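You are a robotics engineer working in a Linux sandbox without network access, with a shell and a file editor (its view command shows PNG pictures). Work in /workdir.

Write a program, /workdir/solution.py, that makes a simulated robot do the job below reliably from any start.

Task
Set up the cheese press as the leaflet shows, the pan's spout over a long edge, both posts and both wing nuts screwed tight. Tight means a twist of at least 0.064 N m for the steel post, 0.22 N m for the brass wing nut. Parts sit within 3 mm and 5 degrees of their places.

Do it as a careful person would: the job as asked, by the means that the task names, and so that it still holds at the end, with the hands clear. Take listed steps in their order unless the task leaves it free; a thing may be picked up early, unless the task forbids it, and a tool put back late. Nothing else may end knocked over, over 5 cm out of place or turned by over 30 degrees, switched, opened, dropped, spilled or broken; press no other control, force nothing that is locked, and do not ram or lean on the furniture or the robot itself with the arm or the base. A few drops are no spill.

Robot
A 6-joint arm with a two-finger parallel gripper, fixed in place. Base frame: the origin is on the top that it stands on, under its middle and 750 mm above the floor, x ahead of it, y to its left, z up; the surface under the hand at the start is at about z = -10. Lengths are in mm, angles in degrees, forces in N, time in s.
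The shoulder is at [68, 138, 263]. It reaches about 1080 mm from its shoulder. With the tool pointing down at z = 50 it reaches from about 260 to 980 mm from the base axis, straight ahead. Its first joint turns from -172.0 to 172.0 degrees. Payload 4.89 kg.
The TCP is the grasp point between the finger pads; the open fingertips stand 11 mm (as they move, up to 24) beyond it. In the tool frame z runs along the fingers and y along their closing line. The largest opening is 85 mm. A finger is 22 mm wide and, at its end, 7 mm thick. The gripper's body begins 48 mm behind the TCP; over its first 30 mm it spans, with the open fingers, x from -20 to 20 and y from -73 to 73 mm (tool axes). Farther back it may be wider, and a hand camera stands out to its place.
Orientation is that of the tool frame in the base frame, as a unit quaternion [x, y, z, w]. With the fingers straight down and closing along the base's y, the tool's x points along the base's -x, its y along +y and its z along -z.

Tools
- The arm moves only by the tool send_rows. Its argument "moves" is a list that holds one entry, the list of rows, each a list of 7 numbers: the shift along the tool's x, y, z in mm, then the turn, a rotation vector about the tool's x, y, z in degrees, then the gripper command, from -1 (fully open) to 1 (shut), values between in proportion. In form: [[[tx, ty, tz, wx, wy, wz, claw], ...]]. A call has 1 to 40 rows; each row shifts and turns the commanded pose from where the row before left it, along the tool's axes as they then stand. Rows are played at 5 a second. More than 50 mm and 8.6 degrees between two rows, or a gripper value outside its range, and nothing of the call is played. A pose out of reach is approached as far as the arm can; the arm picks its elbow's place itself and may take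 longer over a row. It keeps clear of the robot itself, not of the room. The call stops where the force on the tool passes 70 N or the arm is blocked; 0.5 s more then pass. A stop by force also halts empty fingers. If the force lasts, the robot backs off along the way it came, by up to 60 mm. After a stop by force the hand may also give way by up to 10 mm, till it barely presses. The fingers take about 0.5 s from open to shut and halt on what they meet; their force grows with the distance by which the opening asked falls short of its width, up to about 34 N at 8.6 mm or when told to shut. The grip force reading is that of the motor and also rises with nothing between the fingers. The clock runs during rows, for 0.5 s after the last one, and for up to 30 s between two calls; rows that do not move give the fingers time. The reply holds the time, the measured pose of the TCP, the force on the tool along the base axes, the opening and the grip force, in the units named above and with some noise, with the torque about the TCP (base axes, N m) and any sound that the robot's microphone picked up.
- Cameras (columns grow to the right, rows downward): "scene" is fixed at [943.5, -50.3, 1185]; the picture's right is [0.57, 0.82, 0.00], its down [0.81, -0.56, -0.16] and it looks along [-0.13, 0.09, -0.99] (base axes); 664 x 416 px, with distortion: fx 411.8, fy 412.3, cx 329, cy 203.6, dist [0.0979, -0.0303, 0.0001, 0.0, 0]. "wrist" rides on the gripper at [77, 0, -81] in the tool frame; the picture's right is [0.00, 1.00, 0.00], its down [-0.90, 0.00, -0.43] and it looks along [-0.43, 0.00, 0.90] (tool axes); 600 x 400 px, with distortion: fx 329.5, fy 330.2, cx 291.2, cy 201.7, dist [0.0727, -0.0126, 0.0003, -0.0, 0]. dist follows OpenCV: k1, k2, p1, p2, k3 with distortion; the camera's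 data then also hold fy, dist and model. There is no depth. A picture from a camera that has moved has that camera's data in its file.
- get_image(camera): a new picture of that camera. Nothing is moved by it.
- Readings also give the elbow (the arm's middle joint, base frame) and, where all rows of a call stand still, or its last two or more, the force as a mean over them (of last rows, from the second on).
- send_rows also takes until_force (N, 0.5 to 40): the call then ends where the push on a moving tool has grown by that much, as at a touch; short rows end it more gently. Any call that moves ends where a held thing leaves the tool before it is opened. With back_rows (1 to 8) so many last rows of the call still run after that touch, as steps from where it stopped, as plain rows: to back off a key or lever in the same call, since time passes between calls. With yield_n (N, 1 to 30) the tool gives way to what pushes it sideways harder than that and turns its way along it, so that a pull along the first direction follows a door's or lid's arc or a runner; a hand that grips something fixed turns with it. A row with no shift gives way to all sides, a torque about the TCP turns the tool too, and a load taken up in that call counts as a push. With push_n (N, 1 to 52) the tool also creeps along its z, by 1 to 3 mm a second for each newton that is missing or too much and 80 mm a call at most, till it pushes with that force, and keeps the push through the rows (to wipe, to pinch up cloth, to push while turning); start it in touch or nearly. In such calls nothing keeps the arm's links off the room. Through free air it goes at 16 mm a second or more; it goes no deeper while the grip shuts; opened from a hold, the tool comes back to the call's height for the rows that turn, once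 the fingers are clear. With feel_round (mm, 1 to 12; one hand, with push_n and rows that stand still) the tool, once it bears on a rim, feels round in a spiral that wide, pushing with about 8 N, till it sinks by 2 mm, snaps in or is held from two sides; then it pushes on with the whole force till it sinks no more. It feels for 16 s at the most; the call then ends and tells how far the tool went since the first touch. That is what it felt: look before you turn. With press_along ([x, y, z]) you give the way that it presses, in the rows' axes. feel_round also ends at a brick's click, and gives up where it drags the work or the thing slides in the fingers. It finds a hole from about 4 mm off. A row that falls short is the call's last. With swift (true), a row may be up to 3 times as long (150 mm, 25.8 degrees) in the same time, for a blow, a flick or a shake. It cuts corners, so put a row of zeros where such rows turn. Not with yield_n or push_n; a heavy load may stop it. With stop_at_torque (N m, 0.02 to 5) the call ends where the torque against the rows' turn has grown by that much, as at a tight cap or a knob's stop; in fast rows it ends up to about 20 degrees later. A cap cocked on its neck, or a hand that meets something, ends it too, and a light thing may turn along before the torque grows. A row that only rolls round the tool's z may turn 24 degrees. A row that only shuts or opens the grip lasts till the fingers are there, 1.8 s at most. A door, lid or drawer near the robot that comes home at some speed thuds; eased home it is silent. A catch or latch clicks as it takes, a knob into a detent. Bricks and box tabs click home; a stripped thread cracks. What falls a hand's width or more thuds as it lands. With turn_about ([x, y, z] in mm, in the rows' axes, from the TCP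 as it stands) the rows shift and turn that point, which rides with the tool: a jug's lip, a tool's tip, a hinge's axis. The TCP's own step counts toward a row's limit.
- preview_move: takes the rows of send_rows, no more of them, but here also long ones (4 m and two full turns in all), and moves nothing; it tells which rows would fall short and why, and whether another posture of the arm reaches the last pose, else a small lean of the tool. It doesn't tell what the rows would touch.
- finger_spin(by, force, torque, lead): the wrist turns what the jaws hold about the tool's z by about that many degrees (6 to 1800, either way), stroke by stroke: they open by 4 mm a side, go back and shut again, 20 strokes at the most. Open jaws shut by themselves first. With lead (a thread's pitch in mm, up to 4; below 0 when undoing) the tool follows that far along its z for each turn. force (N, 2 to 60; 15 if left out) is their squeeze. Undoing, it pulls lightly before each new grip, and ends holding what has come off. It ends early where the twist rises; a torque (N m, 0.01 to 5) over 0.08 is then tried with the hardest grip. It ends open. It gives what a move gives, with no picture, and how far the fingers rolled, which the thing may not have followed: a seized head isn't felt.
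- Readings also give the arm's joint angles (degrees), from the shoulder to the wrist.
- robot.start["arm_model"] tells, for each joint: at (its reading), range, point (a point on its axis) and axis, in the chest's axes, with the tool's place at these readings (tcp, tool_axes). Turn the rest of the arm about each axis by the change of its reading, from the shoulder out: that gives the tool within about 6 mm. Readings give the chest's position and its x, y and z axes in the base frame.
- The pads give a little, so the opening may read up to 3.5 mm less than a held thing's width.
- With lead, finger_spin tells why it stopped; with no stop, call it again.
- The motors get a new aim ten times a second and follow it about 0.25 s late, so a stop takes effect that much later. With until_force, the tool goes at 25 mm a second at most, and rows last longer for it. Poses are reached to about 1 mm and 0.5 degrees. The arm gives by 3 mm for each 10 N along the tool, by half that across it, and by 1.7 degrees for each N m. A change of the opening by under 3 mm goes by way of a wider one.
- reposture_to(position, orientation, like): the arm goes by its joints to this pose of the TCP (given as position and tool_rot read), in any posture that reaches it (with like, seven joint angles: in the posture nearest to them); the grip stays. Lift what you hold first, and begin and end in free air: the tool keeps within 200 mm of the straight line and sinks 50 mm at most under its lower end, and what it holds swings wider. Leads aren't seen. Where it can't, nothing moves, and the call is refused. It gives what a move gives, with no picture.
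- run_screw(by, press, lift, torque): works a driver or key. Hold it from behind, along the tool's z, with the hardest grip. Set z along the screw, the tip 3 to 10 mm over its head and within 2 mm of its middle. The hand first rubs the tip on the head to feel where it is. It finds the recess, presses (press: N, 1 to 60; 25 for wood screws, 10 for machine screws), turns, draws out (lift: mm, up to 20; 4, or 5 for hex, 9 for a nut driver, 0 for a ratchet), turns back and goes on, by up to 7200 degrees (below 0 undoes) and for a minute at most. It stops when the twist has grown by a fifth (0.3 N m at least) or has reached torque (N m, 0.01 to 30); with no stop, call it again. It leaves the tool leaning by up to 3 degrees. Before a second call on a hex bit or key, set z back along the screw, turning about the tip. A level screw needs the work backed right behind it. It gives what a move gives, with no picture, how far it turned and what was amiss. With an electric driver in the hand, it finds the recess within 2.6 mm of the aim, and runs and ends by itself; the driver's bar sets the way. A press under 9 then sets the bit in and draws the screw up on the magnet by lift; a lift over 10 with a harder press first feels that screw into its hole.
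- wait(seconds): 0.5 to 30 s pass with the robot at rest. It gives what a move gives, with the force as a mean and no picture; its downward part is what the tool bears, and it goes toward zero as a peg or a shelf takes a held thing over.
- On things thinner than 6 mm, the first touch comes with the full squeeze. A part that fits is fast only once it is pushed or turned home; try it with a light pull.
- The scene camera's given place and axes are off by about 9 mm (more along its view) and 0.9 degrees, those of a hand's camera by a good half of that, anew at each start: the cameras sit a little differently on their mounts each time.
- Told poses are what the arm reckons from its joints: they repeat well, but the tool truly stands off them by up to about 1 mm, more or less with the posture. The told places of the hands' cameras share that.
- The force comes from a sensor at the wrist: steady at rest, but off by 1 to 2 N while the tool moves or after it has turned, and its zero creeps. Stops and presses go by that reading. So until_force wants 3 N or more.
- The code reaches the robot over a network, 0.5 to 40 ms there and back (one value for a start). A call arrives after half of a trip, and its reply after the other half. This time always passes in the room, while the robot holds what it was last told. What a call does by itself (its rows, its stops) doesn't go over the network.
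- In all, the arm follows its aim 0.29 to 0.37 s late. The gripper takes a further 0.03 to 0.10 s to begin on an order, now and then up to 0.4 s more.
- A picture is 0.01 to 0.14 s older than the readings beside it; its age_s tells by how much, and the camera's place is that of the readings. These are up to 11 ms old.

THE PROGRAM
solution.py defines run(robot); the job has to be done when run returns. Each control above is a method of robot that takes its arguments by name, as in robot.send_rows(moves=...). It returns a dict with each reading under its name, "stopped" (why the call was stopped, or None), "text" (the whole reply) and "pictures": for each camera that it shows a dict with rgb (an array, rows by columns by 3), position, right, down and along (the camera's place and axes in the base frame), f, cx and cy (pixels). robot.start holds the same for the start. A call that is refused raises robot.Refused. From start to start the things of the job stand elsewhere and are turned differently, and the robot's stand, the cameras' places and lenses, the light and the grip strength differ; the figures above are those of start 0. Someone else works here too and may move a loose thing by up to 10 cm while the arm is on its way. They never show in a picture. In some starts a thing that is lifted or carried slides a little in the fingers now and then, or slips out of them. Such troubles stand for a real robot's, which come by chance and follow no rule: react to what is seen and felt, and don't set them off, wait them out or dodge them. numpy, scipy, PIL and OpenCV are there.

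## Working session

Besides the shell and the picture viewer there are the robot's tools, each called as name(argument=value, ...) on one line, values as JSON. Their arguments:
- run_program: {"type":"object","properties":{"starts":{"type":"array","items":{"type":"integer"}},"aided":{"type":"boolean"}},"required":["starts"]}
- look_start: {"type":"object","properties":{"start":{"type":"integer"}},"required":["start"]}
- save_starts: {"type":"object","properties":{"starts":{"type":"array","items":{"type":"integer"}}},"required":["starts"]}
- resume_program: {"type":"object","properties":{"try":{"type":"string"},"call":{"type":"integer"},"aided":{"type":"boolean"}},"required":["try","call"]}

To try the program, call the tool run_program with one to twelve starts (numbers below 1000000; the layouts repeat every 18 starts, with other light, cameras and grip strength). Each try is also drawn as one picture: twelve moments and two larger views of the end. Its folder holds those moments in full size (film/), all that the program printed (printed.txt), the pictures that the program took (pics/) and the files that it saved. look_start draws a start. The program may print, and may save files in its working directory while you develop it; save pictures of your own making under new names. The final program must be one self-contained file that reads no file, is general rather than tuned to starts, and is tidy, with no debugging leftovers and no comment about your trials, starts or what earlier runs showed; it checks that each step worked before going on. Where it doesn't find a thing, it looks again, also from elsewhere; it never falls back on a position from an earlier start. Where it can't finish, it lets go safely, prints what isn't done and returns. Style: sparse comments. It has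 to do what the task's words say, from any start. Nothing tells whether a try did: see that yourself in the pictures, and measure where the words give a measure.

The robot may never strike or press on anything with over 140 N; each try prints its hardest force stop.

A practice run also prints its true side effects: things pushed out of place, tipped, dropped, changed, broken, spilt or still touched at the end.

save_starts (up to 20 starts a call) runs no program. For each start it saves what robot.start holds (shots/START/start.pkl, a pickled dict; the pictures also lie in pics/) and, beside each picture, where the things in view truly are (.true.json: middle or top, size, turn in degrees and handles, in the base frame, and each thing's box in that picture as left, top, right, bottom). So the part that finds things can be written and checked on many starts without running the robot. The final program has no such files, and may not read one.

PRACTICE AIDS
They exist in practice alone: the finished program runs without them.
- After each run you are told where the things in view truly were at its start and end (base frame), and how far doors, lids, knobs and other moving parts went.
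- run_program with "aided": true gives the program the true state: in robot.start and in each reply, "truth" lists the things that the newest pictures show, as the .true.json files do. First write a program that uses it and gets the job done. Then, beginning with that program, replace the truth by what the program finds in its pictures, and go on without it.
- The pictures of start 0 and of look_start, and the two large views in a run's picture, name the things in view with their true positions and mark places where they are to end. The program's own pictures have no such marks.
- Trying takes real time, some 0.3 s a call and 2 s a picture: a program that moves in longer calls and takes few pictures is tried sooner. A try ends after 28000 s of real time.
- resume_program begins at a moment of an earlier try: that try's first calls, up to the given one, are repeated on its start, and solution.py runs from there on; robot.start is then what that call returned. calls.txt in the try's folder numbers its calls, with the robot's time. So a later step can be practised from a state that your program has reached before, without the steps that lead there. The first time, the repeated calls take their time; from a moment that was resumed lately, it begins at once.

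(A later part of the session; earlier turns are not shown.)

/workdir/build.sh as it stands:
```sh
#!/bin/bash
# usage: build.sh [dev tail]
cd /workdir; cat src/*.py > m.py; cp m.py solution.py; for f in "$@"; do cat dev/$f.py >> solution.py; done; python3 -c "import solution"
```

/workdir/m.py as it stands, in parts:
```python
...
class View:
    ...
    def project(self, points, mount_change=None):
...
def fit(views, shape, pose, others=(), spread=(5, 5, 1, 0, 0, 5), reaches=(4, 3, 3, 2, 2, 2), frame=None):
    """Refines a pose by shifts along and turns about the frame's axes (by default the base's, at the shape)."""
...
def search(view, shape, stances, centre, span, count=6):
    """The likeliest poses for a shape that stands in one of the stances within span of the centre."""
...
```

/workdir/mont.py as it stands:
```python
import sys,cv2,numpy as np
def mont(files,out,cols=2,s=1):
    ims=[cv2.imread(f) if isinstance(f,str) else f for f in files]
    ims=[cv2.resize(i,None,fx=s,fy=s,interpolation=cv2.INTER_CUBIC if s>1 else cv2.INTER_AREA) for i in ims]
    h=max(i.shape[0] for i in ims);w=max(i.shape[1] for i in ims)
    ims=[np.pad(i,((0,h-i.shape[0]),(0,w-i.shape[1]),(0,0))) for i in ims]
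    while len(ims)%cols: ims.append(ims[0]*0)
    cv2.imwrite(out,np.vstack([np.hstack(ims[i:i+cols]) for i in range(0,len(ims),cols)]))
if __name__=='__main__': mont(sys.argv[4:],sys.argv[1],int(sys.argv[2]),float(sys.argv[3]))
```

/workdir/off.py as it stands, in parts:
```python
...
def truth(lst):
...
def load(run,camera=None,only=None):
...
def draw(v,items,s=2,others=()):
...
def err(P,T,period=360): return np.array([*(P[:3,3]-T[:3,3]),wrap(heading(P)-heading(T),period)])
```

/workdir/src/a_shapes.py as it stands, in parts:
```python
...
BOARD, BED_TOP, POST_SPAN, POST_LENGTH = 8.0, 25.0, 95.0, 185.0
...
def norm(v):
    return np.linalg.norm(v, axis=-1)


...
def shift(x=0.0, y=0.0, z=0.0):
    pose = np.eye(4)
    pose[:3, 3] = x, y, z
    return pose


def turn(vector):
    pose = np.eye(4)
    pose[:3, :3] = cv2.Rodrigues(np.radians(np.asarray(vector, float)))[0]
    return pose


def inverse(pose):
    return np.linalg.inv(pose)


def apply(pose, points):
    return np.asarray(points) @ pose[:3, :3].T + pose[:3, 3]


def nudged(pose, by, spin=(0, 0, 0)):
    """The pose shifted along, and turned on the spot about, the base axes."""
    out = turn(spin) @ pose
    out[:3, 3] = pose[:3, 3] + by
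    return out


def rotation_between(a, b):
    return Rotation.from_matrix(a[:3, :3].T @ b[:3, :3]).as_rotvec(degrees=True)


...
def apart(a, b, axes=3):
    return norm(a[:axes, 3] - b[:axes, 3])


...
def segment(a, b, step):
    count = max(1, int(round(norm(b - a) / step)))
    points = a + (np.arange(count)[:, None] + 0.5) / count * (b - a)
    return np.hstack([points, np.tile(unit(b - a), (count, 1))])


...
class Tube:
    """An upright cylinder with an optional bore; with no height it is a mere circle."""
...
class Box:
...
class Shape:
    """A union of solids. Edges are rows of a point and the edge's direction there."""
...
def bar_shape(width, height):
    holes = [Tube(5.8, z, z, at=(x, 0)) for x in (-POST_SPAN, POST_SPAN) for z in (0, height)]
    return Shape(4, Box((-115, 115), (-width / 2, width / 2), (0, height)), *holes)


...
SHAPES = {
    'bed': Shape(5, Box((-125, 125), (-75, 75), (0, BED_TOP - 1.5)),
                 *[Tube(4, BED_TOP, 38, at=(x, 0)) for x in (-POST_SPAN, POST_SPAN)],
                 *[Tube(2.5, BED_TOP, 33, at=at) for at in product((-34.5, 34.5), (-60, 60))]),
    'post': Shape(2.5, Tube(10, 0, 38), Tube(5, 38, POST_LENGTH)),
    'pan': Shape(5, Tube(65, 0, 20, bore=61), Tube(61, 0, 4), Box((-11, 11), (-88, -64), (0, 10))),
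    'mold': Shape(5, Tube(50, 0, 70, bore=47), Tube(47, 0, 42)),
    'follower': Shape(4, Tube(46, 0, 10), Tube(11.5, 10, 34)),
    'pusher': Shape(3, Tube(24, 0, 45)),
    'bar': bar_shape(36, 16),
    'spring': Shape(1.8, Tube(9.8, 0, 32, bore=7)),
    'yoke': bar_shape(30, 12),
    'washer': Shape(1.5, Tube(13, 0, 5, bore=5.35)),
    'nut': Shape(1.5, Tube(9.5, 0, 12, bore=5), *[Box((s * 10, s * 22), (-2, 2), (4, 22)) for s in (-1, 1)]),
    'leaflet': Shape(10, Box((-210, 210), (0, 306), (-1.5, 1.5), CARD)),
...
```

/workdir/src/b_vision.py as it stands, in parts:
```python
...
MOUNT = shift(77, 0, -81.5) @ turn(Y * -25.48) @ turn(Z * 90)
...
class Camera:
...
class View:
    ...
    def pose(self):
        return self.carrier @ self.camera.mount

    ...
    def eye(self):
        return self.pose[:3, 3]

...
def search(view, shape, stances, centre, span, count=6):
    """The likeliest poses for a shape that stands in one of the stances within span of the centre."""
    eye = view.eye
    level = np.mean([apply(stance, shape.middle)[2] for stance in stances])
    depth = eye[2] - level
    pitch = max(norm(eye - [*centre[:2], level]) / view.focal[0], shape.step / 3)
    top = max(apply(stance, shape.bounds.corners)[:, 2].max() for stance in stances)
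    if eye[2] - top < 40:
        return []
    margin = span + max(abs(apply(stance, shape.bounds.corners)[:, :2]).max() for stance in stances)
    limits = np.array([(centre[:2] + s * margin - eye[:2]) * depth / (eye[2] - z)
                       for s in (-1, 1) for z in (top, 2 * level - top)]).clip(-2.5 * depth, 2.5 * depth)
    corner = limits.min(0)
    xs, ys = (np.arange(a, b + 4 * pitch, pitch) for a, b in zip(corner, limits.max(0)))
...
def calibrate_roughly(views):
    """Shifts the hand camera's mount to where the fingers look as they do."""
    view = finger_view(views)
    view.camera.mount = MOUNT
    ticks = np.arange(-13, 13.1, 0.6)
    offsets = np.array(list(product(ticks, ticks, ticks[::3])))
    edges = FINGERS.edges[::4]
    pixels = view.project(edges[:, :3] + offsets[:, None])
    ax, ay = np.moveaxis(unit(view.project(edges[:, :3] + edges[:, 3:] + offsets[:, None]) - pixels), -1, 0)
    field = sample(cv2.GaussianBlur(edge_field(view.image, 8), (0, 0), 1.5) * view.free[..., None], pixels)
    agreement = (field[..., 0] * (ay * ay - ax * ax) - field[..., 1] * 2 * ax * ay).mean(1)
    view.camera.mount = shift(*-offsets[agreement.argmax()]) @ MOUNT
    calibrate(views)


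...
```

```bash
cd /workdir && python3 - <<'E'
s=open('src/b_vision.py').read()
s=s.replace('''    ticks = np.arange(-13, 13.1, 0.6)
    offsets = np.array(list(product(ticks, ticks, ticks[::3])))
''','''    ticks = np.linspace(-12, 12, 31)
    offsets = np.array(list(product(ticks, ticks, 2 * ticks))) @ MOUNT[:3, :3].T
''')
open('src/b_vision.py','w').write(s)
E
./build.sh; python3 t.py | grep -v "^  " | awk '{printf "%s ", $NF}'; cat > t.py <<'E'
from off import *
V=[v for v in load('runs/009_start0',Camera(np.load('cal0.npy'))) if v.cam=='wrist']
for v in V: print(v.n,v.carrier[:3,3],v.last['opening'],end=' | ')
E
python3 t.py
```

```text
0.92 0.95 0.89 0.92 0.94 0.91 0.87 0.9 0.94 0.87 0.94 0.93 0.91 0.87 0.96 0.97 0.91 0.95 0 [678.1 390.  232.9] 29.9 | 1 [677.5 390.  222.9] 9.5 | 2 [ 718.2 -138.   208.3] 9.5 | 4 [ 718.5 -137.6  195.6] 9.5 | 6 [ 717.9 -137.8  192.4] 15.6 | 8 [680.3 310.5 233.2] 29.6 | 9 [680.  310.1 223.4] 9.5 | 10 [701.5  51.2 208.2] 9.5 | 12 [701.4  51.3 203.9] 9.5 | 14 [702.3  51.7 197.2] 15.6 | 16 [ 746.5 -494.3   87. ] 19.7 | 17 [ 746.1 -493.8   77.2] 4.8 | 18 [646.4 -48.4  59.8] 4.8 | 20 [646.5 -48.8  44.1] 4.8 | 22 [646.5 -48.8  44. ] 13.9 | 24 [ 764.8 -260.9  136.9] 20.1 | 25 [ 764.1 -260.9  126.6] 4.4 | 26 [662.2 -47.6 119.1] 4.4 | 28 [661.6 -47.7  98.1] 4.4 | 30 [661.6 -47.7  98.2] 13.9 | 32 [ 716.  -349.    98.2] 44.9 | 33 [ 715.9 -349.1   88. ] 25.8 | 34 [709.9 -42.5 134.6] 25.8 | 36 [709.7 -42.6 105.9] 25.8 | 38 [709.9 -42.6 106.4] 35.7 | 40 [ 848.9 -362.7  101.5] 70.7 | 41 [ 848.7 -362.5   90.5] 47.6 | 42 [709.8 -42.7 160.4] 47.6 | 44 [710.  -42.8 113.8] 47.6 | 46 [710.  -42.8 113.7] 60.9 | 48 [867.1 230.7  91.4] 54.7 | 49 [867.4 231.3  81.2] 36.0 | 50 [709.7 -42.6 229.9] 36.0 | 52 [710.1 -42.8 141.4] 36.0 | 54 [710.1 -42.7 141.3] 54.1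 | 56 [746.6 129.9  93.3] 40.1 | 57 [745.7 129.9  82.8] 20.4 | 58 [ 718.5 -136.8  241. ] 20.4 | 60 [ 718.7 -137.5  161.5] 20.4 | 62 [ 718.6 -137.6  161.5] 34.3 | 64 [742.6 185.6  96. ] 40.5 | 65 [742.3 185.5  85.3] 20.4 | 66 [701.7  51.3 240.5] 20.4 | 68 [702.3  52.  238.9] 20.4 | 70 [702.2  52.  238.8] 34.3 | 72 [803.5 228.8  88. ] 48.3 | 73 [803.4 229.2  77.2] 29.9 | 74 [709.9 -43.8 227.4] 29.9 | 76 [710.2 -44.1 179.3] 29.9 | 78 [710.2 -44.1 179.3] 54.1 | 80 [805.9 394.1  87.6] 43.9 | 81 [805.4 394.   77.2] 25.8 | 82 [ 718.5 -137.4  225.1] 25.8 | 84 [ 718.9 -137.3  193.9] 25.8 | 86 [ 718.9 -137.3  193.8] 40.1 | 88 [867.  392.4  84.4] 43.9 | 89 [867.3 392.4  74.2] 25.8 | 90 [702.4  51.5 225. ] 25.8 | 92 [702.   51.7 220.2] 25.8 | 94 [702.   51.7 220.2] 40.5 | 96 [745.8 254.1  84.4] 40.8 | 97 [745.4 254.1  73.8] 18.7 | 98 [ 719.1 -137.7  231.2] 18.7 | 100 [ 719.3 -137.5  227.6] 18.7 | 102 [ 716.7 -137.4  216.5] 18.7 | 104 [ 719.1 -137.3  215.3] 60.5 | 106 [740.6 340.1  79.1] 40.5 | 107 [740.3 339.8  68.2] 18.7 | 108 [701.5  51.1 230.8] 18.7 | 110 [701.7  51.6 214.3] 18.7 | 112 [701.4  51.6 214.2] 18.7 | 114 [702.1  51.6 213.5] 59.5 | 
```

```bash
cd /workdir && cat > t.py <<'E'
from off import *
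V={v.n:v for v in load('runs/009_start0',Camera(np.load('cal0.npy'))) if v.cam=='wrist'}
ims=[]
for n,k in ((0,'post'),(16,'pan'),(24,'mold'),(32,'follower'),(40,'pusher'),(48,'bar'),(56,'spring'),(80,'washer'),(96,'nut')):
    v=V[n]; c=[P for q,P in v.truth if q==k]
    T=min(c,key=lambda P:apart(P,v.carrier,2))
    r=fit([v],SHAPES[k],T,spread=(5,5,0,0,0,5*(k in('pan','bar','nut'))))
    print(k,round(r.score,2),round(r.seen,2),err(r.pose,T))
    im=draw(v,[(k,r.pose)],1 if k in('pan','mold','bar') else 2 if k in ('follower','pusher','post') else 4); s=im.shape[0]//400
    p=(v.project(apply(T,SHAPES[k].middle*(1.5 if k=='post' else 1)))*s).astype(int); x,y=np.clip(p[0]-300,0,600*s-600),np.clip(p[1]-250,0,max(0,400*s-500))
    ims.append(im[y:y+500,x:x+600])
mont(ims,'v/a.png',3,1)
E
python3 t.py
```

```text
post 0.66 1.0 [-0.19  0.69  0.    0.  ]
pan 0.48 0.8 [0.41 0.46 0.   0.07]
mold 0.7 0.87 [ 0.   -0.14  0.    0.  ]
follower 0.64 0.99 [0.17 0.61 0.   0.  ]
pusher 0.68 1.0 [0.19 0.68 0.   0.  ]
bar 0.89 0.81 [-0.51  1.18  0.    0.11]
spring 0.55 1.0 [-0.47  0.3   0.    0.  ]
washer 0.83 1.0 [-0.4   0.75  0.    0.  ]
nut 0.61 1.0 [-0.41  0.94  0.    0.07]
```

View /workdir/v/a.png

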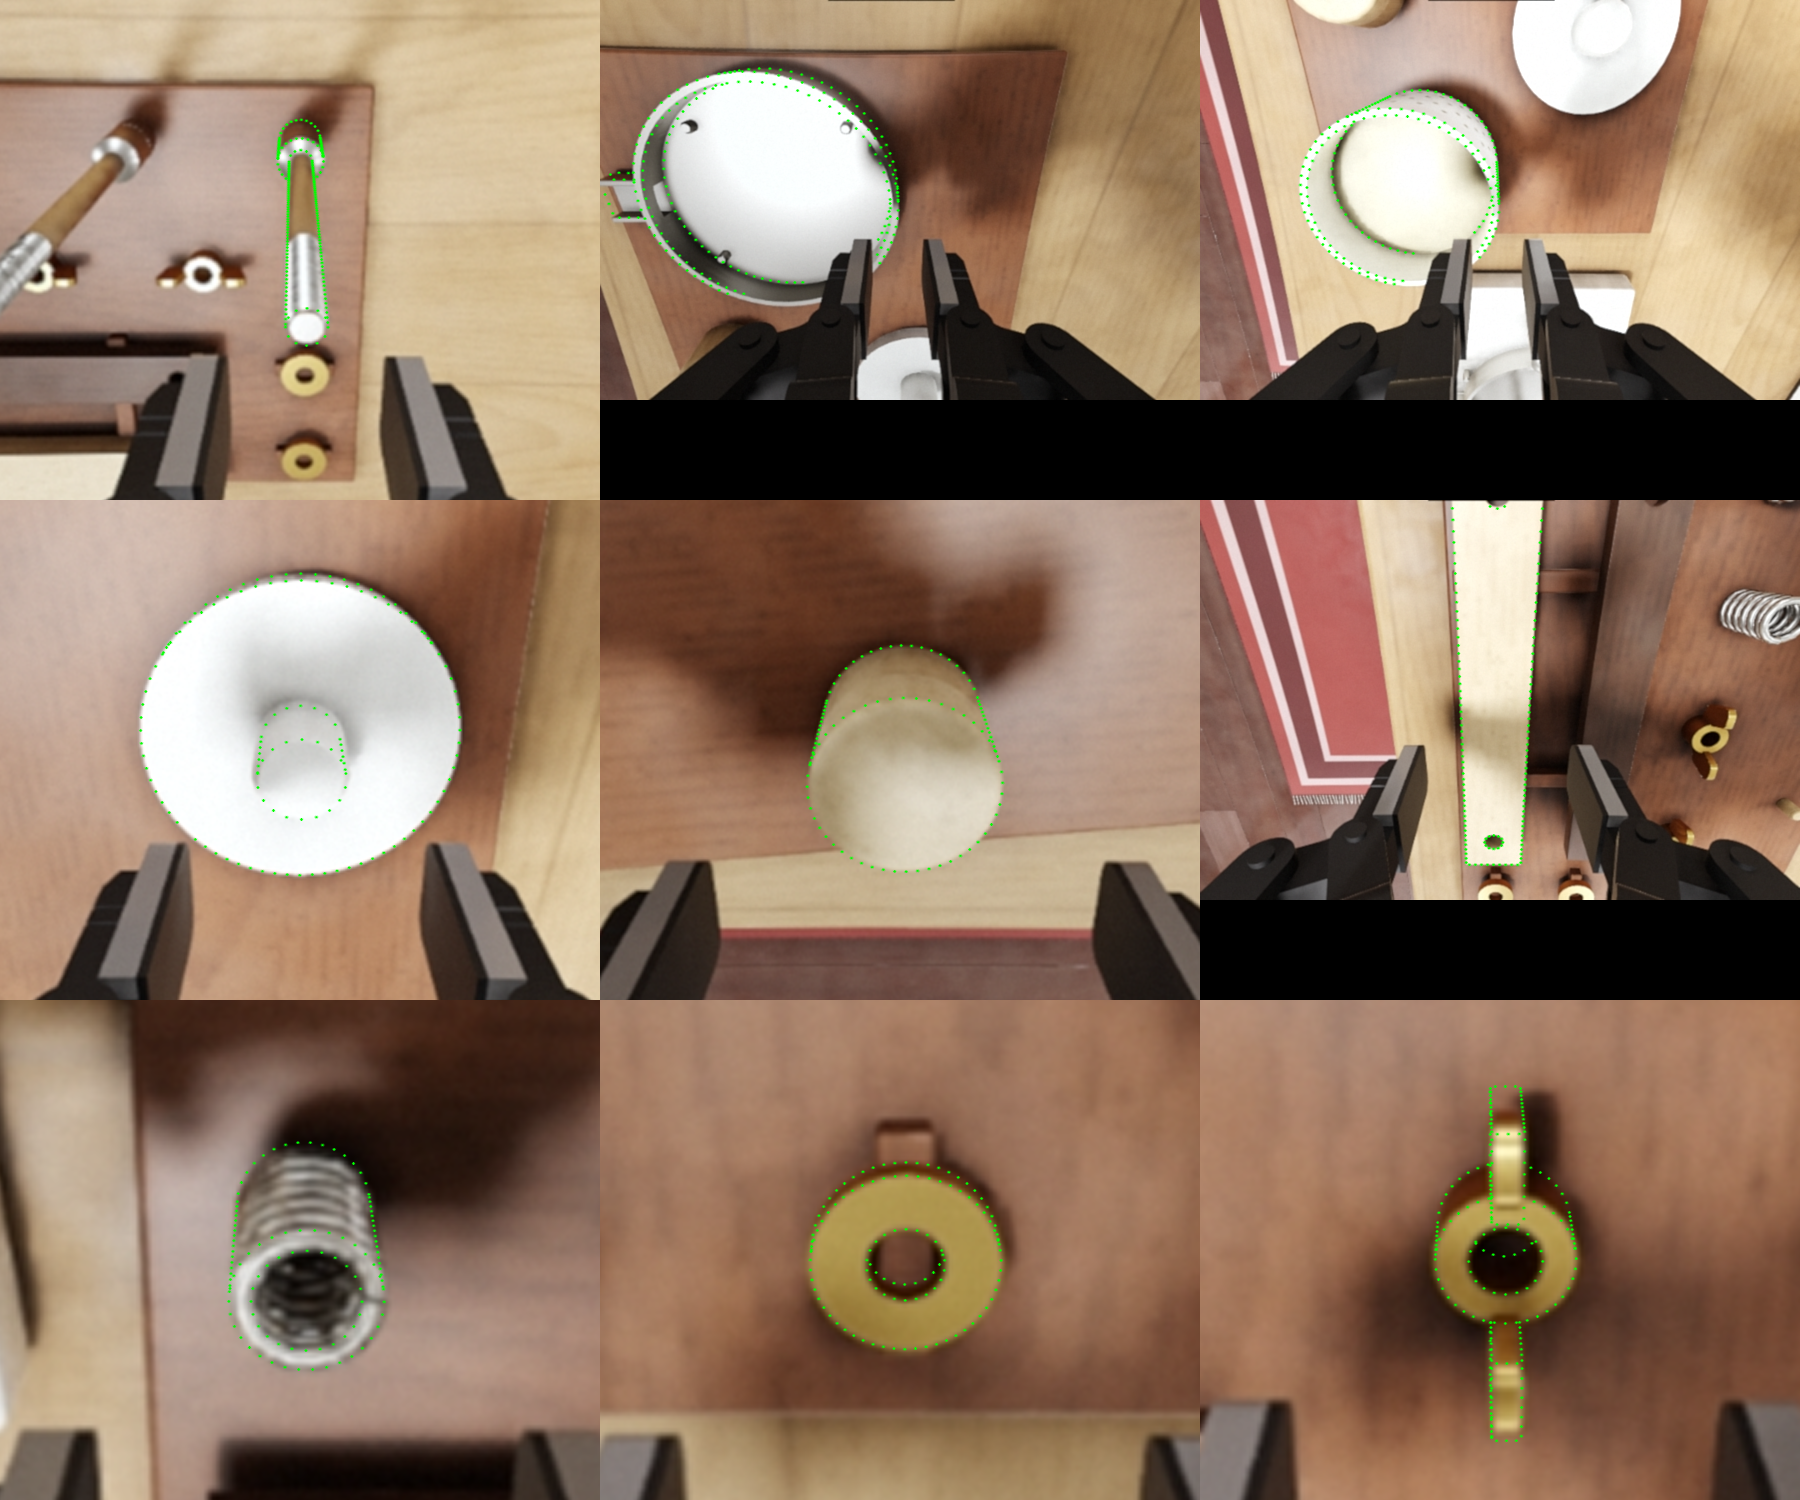

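```bash
cd /workdir && cat > t.py <<'E'
from off import *
cam=Camera(np.load('cal0.npy'))
V={v.n:v for v in load('runs/009_start0',cam,(16,22,48,72,88,56,64)) if v.cam=='wrist'}
ims=[]
SHAPES['pan']=Shape(3, Tube(65, 10, 20, bore=61.5), Tube(60, 0, 4), Box((-10, 10), (-88, -64), (1, 10)),*[Tube(2.5,4,12,at=a) for a in product((-38,38),(-38,38))])
L=[(V[16],'pan',2),(V[22],'pan',2)]
for s in (1,6):
    W=[v for v in load(f'runs/010_start{s}',Camera(np.load(f'cal{s}.npy'))) if v.cam=='wrist']
    L.append((min((w for w in W if any(k=='pan' for k,_ in w.truth)),key=lambda w:apart(w.pose,dict(w.truth)['pan'])),'pan',4))
L+=[(V[72],'nut',5),(V[72],'post',4)]
for v,k,s in L:
    T=min([P for q,P in v.truth if q==k],key=lambda P:apart(P,v.carrier,2))
    r=fit([v],SHAPES[k],T,spread=(5,5,0,0,0,0))
    print(k,round(r.score,2),round(r.seen,2),err(r.pose,T))
    im=draw(v,[(k,r.pose)],s)
    p=(v.project(apply(T,[0,-10*(k=='pan'),15]))*s).astype(int); x,y=np.clip(p[0]-330,0,600*s-660),np.clip(p[1]-300,0,max(0,400*s-600))
    ims.append(im[y:y+600,x:x+660])
mont(ims,'v/a.png',3,1)
E
python3 t.py
```

```text
pan 0.47 0.8 [0.46 0.38 0.   0.  ]
pan 0.39 0.33 [-0.65 -0.05  0.    0.  ]
pan 0.0 0.0 [0. 0. 0. 0.]
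pan 0.6 1.0 [-1.59  1.02  0.    0.  ]
nut 0.45 0.52 [-0.67  0.34  0.    0.  ]
post 0.0 0.0 [0. 0. 0. 0.]
```

View /workdir/v/a.png

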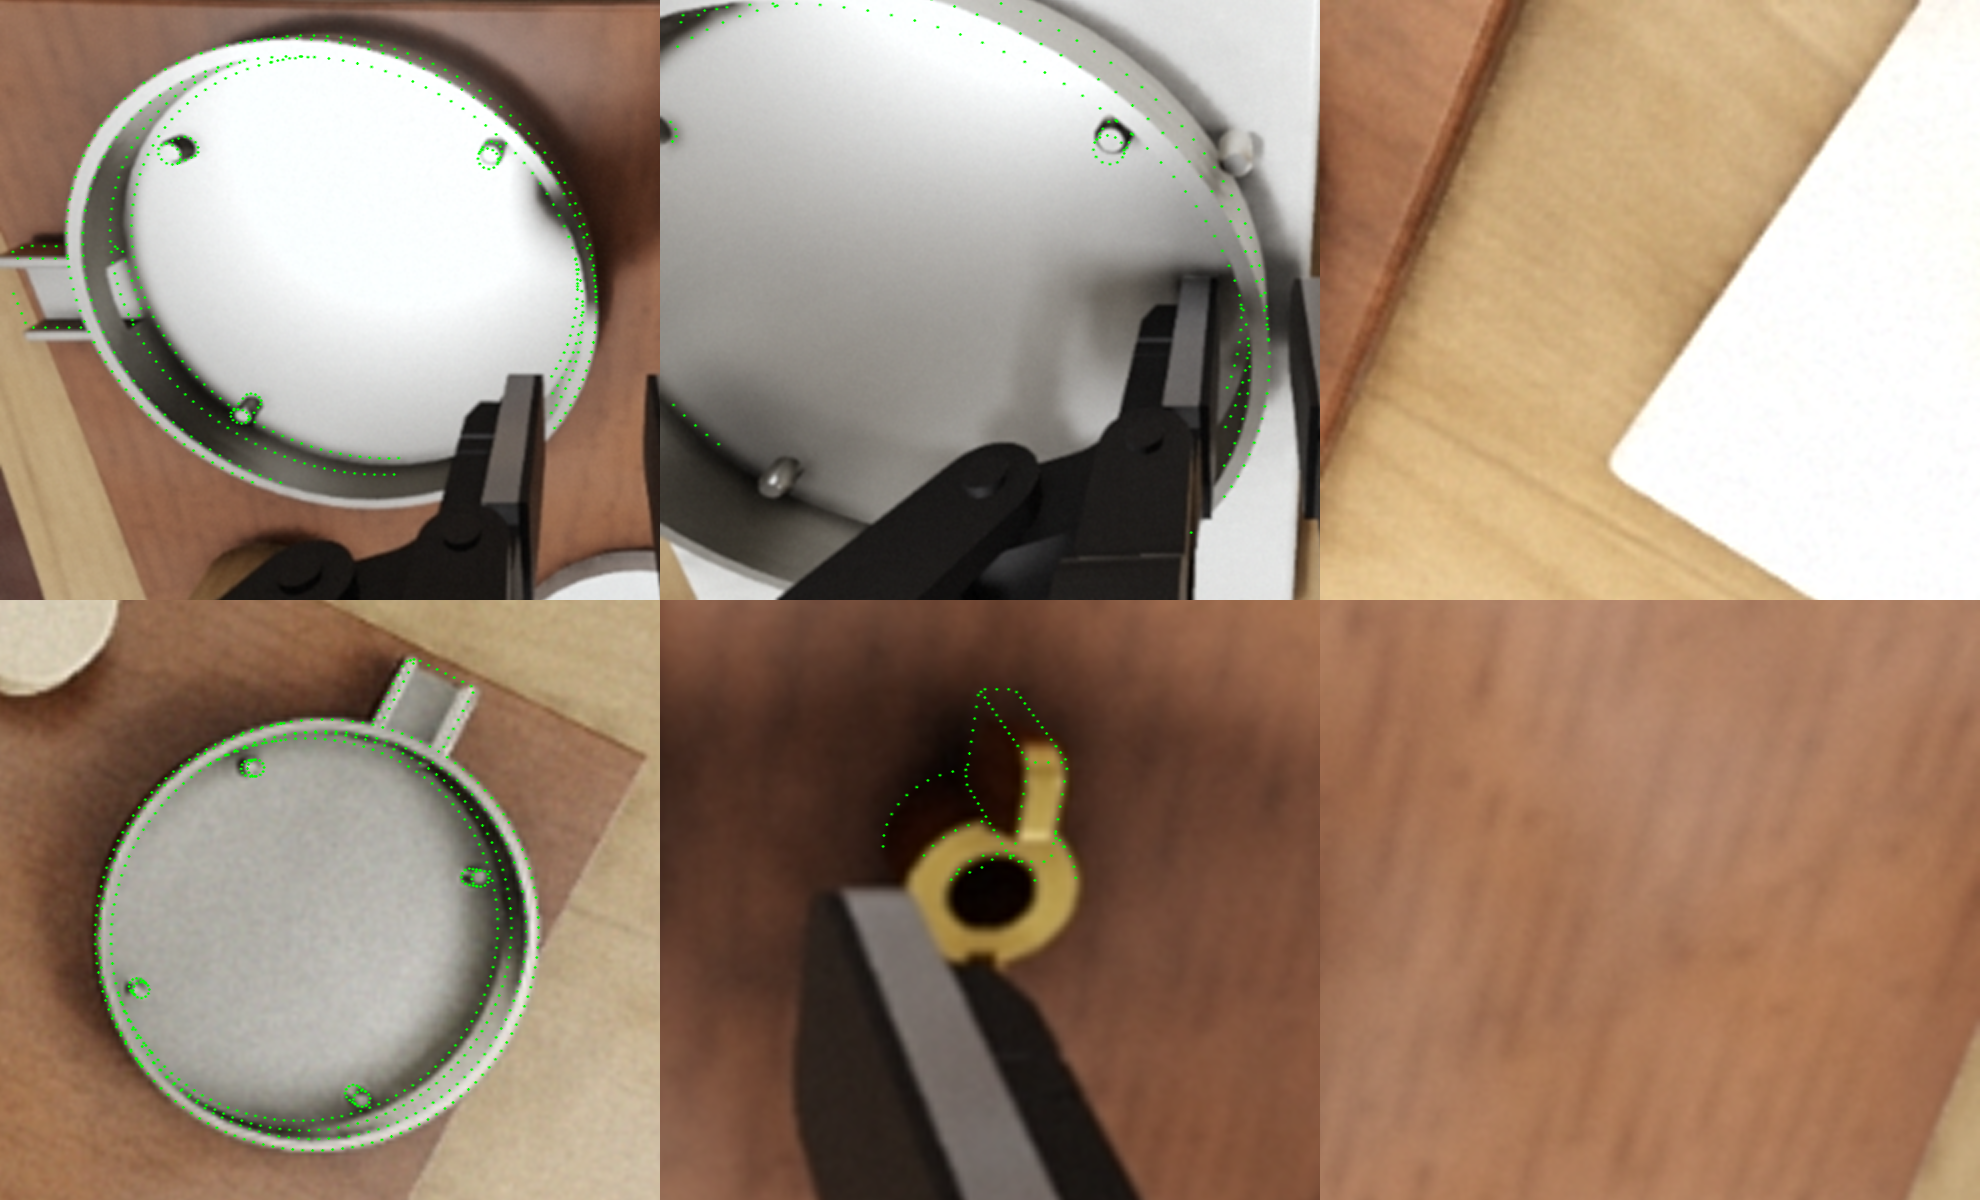

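```bash
cd /workdir && python3 - <<'E'
s=open('src/a_shapes.py').read()
s=s.replace("""Tube(65, 0, 20, bore=61), Tube(61, 0, 4), Box((-11, 11), (-88, -64), (0, 10))),""","""Tube(65, 0, 20, bore=61.3), Tube(60.5, 0, 4),
                 *[Tube(2.2, 4, 10, at=at) for at in product((-38, 38), (-38, 38))],
                 *[Box((s * 8.5, s * 11), (-88, -64), (1, 13)) for s in (-1, 1)]),""")
s=s.replace("Tube(11.5, 10, 34)","Tube(13, 10, 34)").replace("Box((s * 10, s * 22), (-2, 2), (4, 22))","Box((s * 10, s * 21.5), (-2, 2), (12, 21))")
s=s.replace("Tube(10, 0, 38), Tube(5, 38, POST_LENGTH)","Tube(10, 0, 35), Tube(4.8, 35, POST_LENGTH)").replace("Tube(9.8, 0, 32, bore=7)","Tube(9.8, 0.5, 31, bore=6.8)")
open('src/a_shapes.py','w').write(s)
E
./build.sh; cat > t.py <<'E'
from off import *
PER={'pan':360,'bar':180,'yoke':180,'nut':180}
LEV={'bar':16,'yoke':16,'washer':15}
ims=[]
for s in (1,2,6,12):
    W=[v for v in load(f'runs/010_start{s}',Camera(np.load(f'cal{s}.npy'))) if v.cam=='wrist']
    T=truth(pickle.load(open(f'runs/010_start{s}/start.pkl','rb'))['truth']); B=dict(T)['bed']
    for k in ('pan','mold','follower','pusher','bar','yoke','post','nut','washer','spring'):
        sh=SHAPES[k]; c=apply(B,[-330 if k in('pan','mold','follower','pusher') else 310,-40,0])
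        v=min(W[:4],key=lambda w:norm(w.project(c)-[300,170]))
        step=np.clip(300/sh.radius,3,15)
        st=[shift(0,0,B[2,3]+LEV.get(k,8))@turn(Z*a) for a in np.arange(0,PER.get(k,1),step)]
        t=time.time();C=search(v,sh,st,c,260,8 if sh.radius>30 and k!='post' else 16);t1=time.time()-t
        R=[fit([v],sh,P,spread=(5,5,0,0,0,5*(k in PER))) for P in C]
        def who(P):
            q=min(T,key=lambda a:apart(a[1],P,2));d=apart(q[1],P,2);return (q[0].upper() if q[0]==k and d<5 else q[0][:4])+str(int(d)) if d<60 else '-'
        print(s,k,'%.1f %.1f'%(t1,time.time()-t),*['%.2f:%s#%d'%(r.score,who(r.pose),i) for i,r in sorted(enumerate(R),key=lambda r:-r[1].score)[:7]])
E
python3 t.py
```

```text
1 pan 3.5 3.7 0.63:PAN0#0 0.33:pan12#1 0.27:mold12#3 0.27:mold11#2 0.26:pan12#7 0.26:mold17#4 0.25:pan11#6
1 mold 0.1 0.1 0.66:MOLD0#0 0.39:pan13#3 0.38:pan23#2 0.37:mold11#1 0.32:foll6#4 0.28:mold23#6 0.26:pan19#5
1 follower 0.1 0.2 0.78:FOLLOWER1#0 0.30:mold5#1 0.30:-#6 0.29:mold12#3 0.25:mold24#5 0.24:pan19#4 0.24:pan19#2
1 pusher 0.1 0.1 0.91:PUSHER0#0 0.54:push5#1 0.36:push12#2 0.36:push6#3 0.34:push9#5 0.33:-#6 0.30:pan41#7
1 bar 1.4 1.5 0.83:BAR0#0 0.62:bar25#3 0.60:bar55#5 0.58:bar24#1 0.56:-#4 0.53:-#2 0.50:bar37#7
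1 yoke 1.4 1.4 0.79:YOKE0#0 0.64:yoke26#6 0.63:yoke29#5 0.48:bar2#3 0.43:-#4 0.42:-#7 0.39:-#1
1 post 0.3 0.4 0.63:POST1#0 0.60:POST2#4 0.45:post8#1 0.40:spri36#9 0.40:yoke29#6 0.39:nut15#5 0.37:yoke29#13
1 nut 0.4 0.5 0.67:NUT0#0 0.63:NUT0#1 0.41:post51#11 0.40:spri4#2 0.36:spri8#4 0.28:NUT4#3 0.28:nut5#12
1 washer 0.1 0.2 0.86:WASHER1#0 0.83:WASHER0#1 0.47:spri2#7 0.46:spri3#11 0.46:spri1#2 0.41:post11#6 0.41:spri10#4
1 spring 0.1 0.2 0.75:SPRING0#2 0.69:SPRING0#1 0.53:nut0#0 0.51:nut1#3 0.49:SPRING3#6 0.46:SPRING4#9 0.44:post3#11
2 pan 5.8 6.0 0.60:PAN0#0 0.30:pan14#1 0.27:mold25#5 0.26:pan26#2 0.24:pan17#4 0.23:pan10#6 0.22:mold11#3
2 mold 0.1 0.1 0.66:MOLD1#0 0.41:pan22#1 0.38:pan17#2 0.35:mold18#6 0.30:pan10#7 0.28:mold12#3 0.28:pan34#5
2 follower 0.1 0.2 0.72:FOLLOWER0#0 0.37:mold13#3 0.36:mold14#1 0.33:foll10#4 0.31:mold5#2 0.24:pan18#5 0.23:foll7#7
2 pusher 0.1 0.2 0.88:PUSHER1#0 0.50:PUSHER4#2 0.37:-#4 0.35:PUSHER3#7 0.31:foll23#5 0.30:-#3 0.27:foll21#6
2 bar 1.9 2.0 0.72:BAR0#0 0.54:bar25#3 0.53:bar14#2 0.52:-#7 0.52:bar14#1 0.51:bar49#4 0.50:bar26#5
2 yoke 1.6 1.7 0.61:yoke28#0 0.55:yoke32#5 0.55:yoke34#2 0.54:-#4 0.54:yoke46#3 0.39:bar3#1 0.36:-#6
2 post 0.4 0.6 0.67:POST1#0 0.54:post11#1 0.39:post42#4 0.36:spri13#3 0.34:post13#7 0.32:nut6#14 0.29:spri29#6
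2 nut 0.5 0.7 0.63:NUT0#0 0.62:NUT0#1 0.45:spri4#2 0.39:spri8#3 0.37:nut5#4 0.34:spri13#11 0.28:post36#8
2 washer 0.1 0.2 0.78:WASHER0#0 0.76:WASHER0#1 0.52:post15#6 0.39:spri7#2 0.38:spri11#3 0.38:post12#4 0.37:spri11#11
2 spring 0.1 0.2 0.70:SPRING1#0 0.65:SPRING0#1 0.47:SPRING2#9 0.46:SPRING4#4 0.45:nut1#2 0.44:spri6#5 0.44:post2#8
6 pan 4.8 5.0 0.56:PAN1#0 0.32:pan16#2 0.31:pan8#5 0.27:mold14#7 0.25:pan15#6 0.24:mold14#1 0.24:mold14#4
6 mold 0.1 0.2 0.77:MOLD2#0 0.38:pan26#2 0.35:pan13#3 0.34:pan17#5 0.33:mold17#7 0.33:mold19#4 0.29:mold9#1
6 follower 0.1 0.2 0.77:FOLLOWER2#0 0.36:mold12#3 0.36:mold14#1 0.34:mold5#2 0.24:pan19#5 0.24:mold23#4 0.23:mold4#6
6 pusher 0.1 0.1 0.91:PUSHER2#6 0.91:PUSHER2#0 0.43:push6#3 0.41:PUSHER3#2 0.30:-#1 0.28:foll22#7 0.28:foll21#5
6 bar 2.0 2.1 0.91:BAR2#0 0.72:bar14#2 0.70:bar14#1 0.69:bar32#3 0.67:bar25#4 0.67:-#6 0.67:bar50#5
6 yoke 1.9 2.0 0.70:YOKE1#0 0.59:yoke15#2 0.57:yoke27#6 0.55:yoke21#3 0.54:yoke33#7 0.51:yoke26#4 0.44:-#5
6 post 0.4 0.6 0.65:POST3#0 0.58:POST3#2 0.47:post15#12 0.36:post8#5 0.33:post30#3 0.32:nut26#4 0.32:-#10
6 nut 0.6 0.9 0.72:NUT2#0 0.68:NUT2#1 0.43:spri11#3 0.42:post46#14 0.37:spri7#2 0.37:nut7#4 0.34:post16#9
6 washer 0.1 0.3 0.87:WASHER2#1 0.84:WASHER2#0 0.42:nut5#5 0.42:spri4#10 0.41:post12#3 0.41:post15#2 0.36:spri4#8
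6 spring 0.1 0.3 0.70:SPRING2#1 0.68:SPRING2#3 0.64:nut2#0 0.57:nut2#2 0.47:SPRING2#9 0.40:spri8#4 0.39:SPRING2#13
12 pan 4.9 5.2 0.58:PAN1#0 0.33:pan13#2 0.28:mold13#1 0.27:mold24#5 0.26:mold6#3 0.25:pan10#7 0.25:mold11#4
12 mold 0.1 0.2 0.77:MOLD0#0 0.34:pan23#2 0.34:mold12#1 0.34:pan16#3 0.32:pan15#5 0.31:foll6#6 0.26:mold23#4
12 follower 0.1 0.2 0.77:FOLLOWER0#0 0.38:mold10#1 0.33:mold6#2 0.29:mold15#5 0.27:mold16#4 0.25:foll6#6 0.23:pan19#7
12 pusher 0.1 0.2 0.90:PUSHER1#0 0.50:push7#1 0.35:push5#2 0.31:foll22#4 0.29:foll22#7 0.29:pan43#6 0.25:push13#3
12 bar 2.6 2.8 0.89:BAR0#0 0.68:bar24#3 0.66:bar25#5 0.62:bar48#6 0.61:-#7 0.48:-#2 0.43:-#4
12 yoke 2.3 2.4 0.63:YOKE1#0 0.50:-#4 0.49:-#6 0.46:-#1 0.43:-#2 0.37:bar1#3 0.37:-#7
12 post 0.5 0.7 0.62:POST0#2 0.57:POST0#1 0.51:post11#3 0.41:post28#13 0.37:nut5#0 0.31:nut4#6 0.30:post16#5
12 nut 0.7 1.0 0.68:NUT0#0 0.66:NUT0#1 0.45:spri5#2 0.40:spri9#3 0.30:post10#11 0.30:nut5#4 0.26:spri41#5
12 washer 0.1 0.3 0.85:WASHER1#1 0.79:WASHER1#0 0.43:spri1#4 0.41:spri6#8 0.39:post7#5 0.39:nut3#7 0.36:spri2#14
12 spring 0.1 0.3 0.64:SPRING1#3 0.63:nut0#0 0.54:nut1#1 0.53:SPRING3#2 0.44:post0#11 0.38:SPRING3#7 0.37:nut4#10
```

```bash
cd /workdir && sed -i 's/count = max(1, int(round(norm(b - a) \/ step)))/count = int(np.clip(round(norm(b - a) \/ step), 1, 26))/; s/return Shape(4, Box((-115, 115)/return Shape(1.6, Box((-115, 115)/' src/a_shapes.py && sed -i 's/pitch = max(norm(eye - \[\*centre\[:2\], level\]) \/ view.focal\[0\], shape.step \/ 3)/pitch = max(norm(eye - [*centre[:2], level]) \/ view.focal[0], 0.5, shape.radius \/ 80)/; s/FINGERS.edges\[::4\]/FINGERS.edges[::2]/' src/b_vision.py && ./build.sh && sed -i "s/for k in ('pan','mold','follower','pusher','bar','yoke','post','nut','washer','spring'):/for k in ('bar','yoke','post'):/"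 t.py && python3 t.py; cat > t2.py <<'E'
from off import *
V={v.n:v for v in load('runs/009_start0',Camera(np.load('cal0.npy'))) if v.cam=='wrist'}
ims=[]
for n,k in ((0,'post'),(16,'pan'),(24,'mold'),(32,'follower'),(40,'pusher'),(48,'bar'),(56,'spring'),(72,'yoke'),(80,'washer'),(96,'nut'),(64,'spring'),(88,'washer')):
  for v in V[n+1],V[n+2]:
    T=min([P for q,P in V[n].truth if q==k],key=lambda P:apart(P,V[n].carrier,2))
    H=inverse(nudged(V[n].carrier,-60*Z))@T
    r=fit([v],SHAPES[k],v.carrier@H,spread=(3,1,3,2,3,1),frame=v.carrier@shift(0,0,16),reaches=(8,6,4,3,3,2,2))
    D=shift(0,0,-16)@inverse(v.carrier)@r.pose@inverse(H)@shift(0,0,16)
    print(k,round(r.score,2),round(r.seen,2),D[:3,3],rotation_between(np.eye(4),D))
  ims.append(draw(v,[(k,r.pose),('bed',dict(V[4].truth)['bed'],(255,0,0))],1))
mont(ims,'v/a.png',3,1)
E
python3 t2.py
```

```text
1 bar 1.9 2.0 0.82:BAR0#0 0.61:yoke1#1 0.43:-#3 0.39:bar25#4 0.39:bar57#7 0.34:bar24#6 0.30:-#2
1 yoke 2.0 2.2 0.71:YOKE0#1 0.46:yoke26#7 0.44:yoke29#4 0.43:bar1#0 0.30:-#2 0.29:-#6 0.26:-#3
1 post 0.4 0.6 0.59:POST1#0 0.59:POST2#2 0.39:spri1#4 0.39:post10#3 0.38:spri1#11 0.36:nut51#14 0.33:yoke33#12
2 bar 3.6 3.9 0.77:BAR0#0 0.48:-#5 0.47:yoke2#1 0.38:yoke16#4 0.35:bar25#2 0.33:bar13#3 0.31:-#6
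2 yoke 3.7 3.8 0.66:YOKE0#1 0.46:yoke28#3 0.44:-#2 0.41:-#5 0.41:-#4 0.35:-#7 0.34:-#6
2 post 0.4 0.6 0.65:POST1#0 0.46:post11#3 0.45:POST2#13 0.38:-#6 0.36:post41#10 0.34:spri3#15 0.33:spri3#1
6 bar 2.2 2.5 0.86:BAR2#0 0.49:yoke3#1 0.48:-#4 0.48:-#2 0.45:bar25#5 0.45:bar14#3 0.38:bar13#7
6 yoke 2.3 2.4 0.66:YOKE1#1 0.43:-#2 0.42:bar2#0 0.40:-#3 0.38:-#6 0.38:yoke28#7 0.37:-#4
6 post 0.3 0.5 0.61:POST3#0 0.54:POST3#2 0.39:nut3#1 0.37:spri1#6 0.35:spri1#3 0.32:nut3#5 0.32:post17#13
12 bar 2.4 2.5 0.81:BAR0#0 0.52:-#4 0.46:yoke1#1 0.42:-#2 0.42:bar14#6 0.34:-#7 0.32:-#5
12 yoke 2.0 2.2 0.64:YOKE1#1 0.42:bar1#0 0.36:yoke24#7 0.33:-#4 0.31:-#3 0.31:-#2 0.29:-#6
12 post 0.4 0.6 0.59:POST0#1 0.56:POST0#2 0.45:nut1#0 0.45:post11#4 0.37:post28#8 0.35:nut4#3 0.33:post10#11
post 0.66 0.81 [-0.47 -0.36 -0.33] [-0.37  0.01 -0.  ]
post 0.67 0.8 [-0.53  0.1  -0.33] [-0.13 -0.05  0.  ]
pan 0.48 0.27 [ 0.19  0.47 -0.25] [ 0.13 -0.6  -0.54]
pan 0.56 0.29 [-0.2   0.09  1.47] [-0.09  0.45 -0.25]
mold 0.87 0.6 [ 0.    0.57 -0.85] [-0.82  0.12  0.  ]
mold 0.85 0.61 [-0.01  0.58 -0.92] [-1.07  0.01 -0.  ]
follower 0.74 0.69 [-0.58  0.1  -0.2 ] [-0.17  0.11  0.  ]
follower 0.72 0.69 [-0.57  0.15 -0.18] [-0.1   0.11  0.  ]
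pusher 0.77 0.66 [-0.39  0.31 -0.04] [ 0.18 -0.11  0.  ]
pusher 0.7 0.66 [-0.35  0.36 -0.03] [-0.28 -0.19  0.01]
bar 0.88 0.17 [ 0.    0.93 -0.38] [ 0.21  0.   -0.17]
bar 0.72 0.17 [ 0.    0.76 -0.33] [ 0.17 -0.03 -0.18]
spring 0.48 0.62 [-1.36  0.09  2.02] [ 0.27 -0.59  0.  ]
spring 0.53 0.59 [ 0.09 -0.07 -0.51] [ 0.5  -1.57 -0.  ]
yoke 0.9 0.17 [0.03 0.4  0.01] [ 0.11  0.23 -0.37]
yoke 0.86 0.18 [0.02 0.41 0.21] [ 0.11  0.2  -0.3 ]
washer 0.86 0.76 [-1.09  0.18  0.42] [-0.73 -1.02  0.  ]
washer 0.75 0.75 [-0.92  0.2   0.11] [-0.89  0.36  0.01]
nut 0.58 0.8 [-0.55 -0.61 -0.93] [ 0.34 -1.23  0.05]
nut 0.56 0.78 [-1.   -0.73 -0.3 ] [-0.21 -1.27 -0.44]
spring 0.56 0.59 [ 0.91  0.68 -1.29] [ 0.37 -0.97 -0.03]
spring 0.44 0.68 [-2.24  0.81  2.86] [-0.86  0.91 -0.03]
washer 0.83 0.73 [-0.76 -0.98  0.42] [-0.74 -0.88  0.01]
washer 0.76 0.74 [-0.89 -0.98  0.5 ] [-0.27 -0.12  0.01]
```

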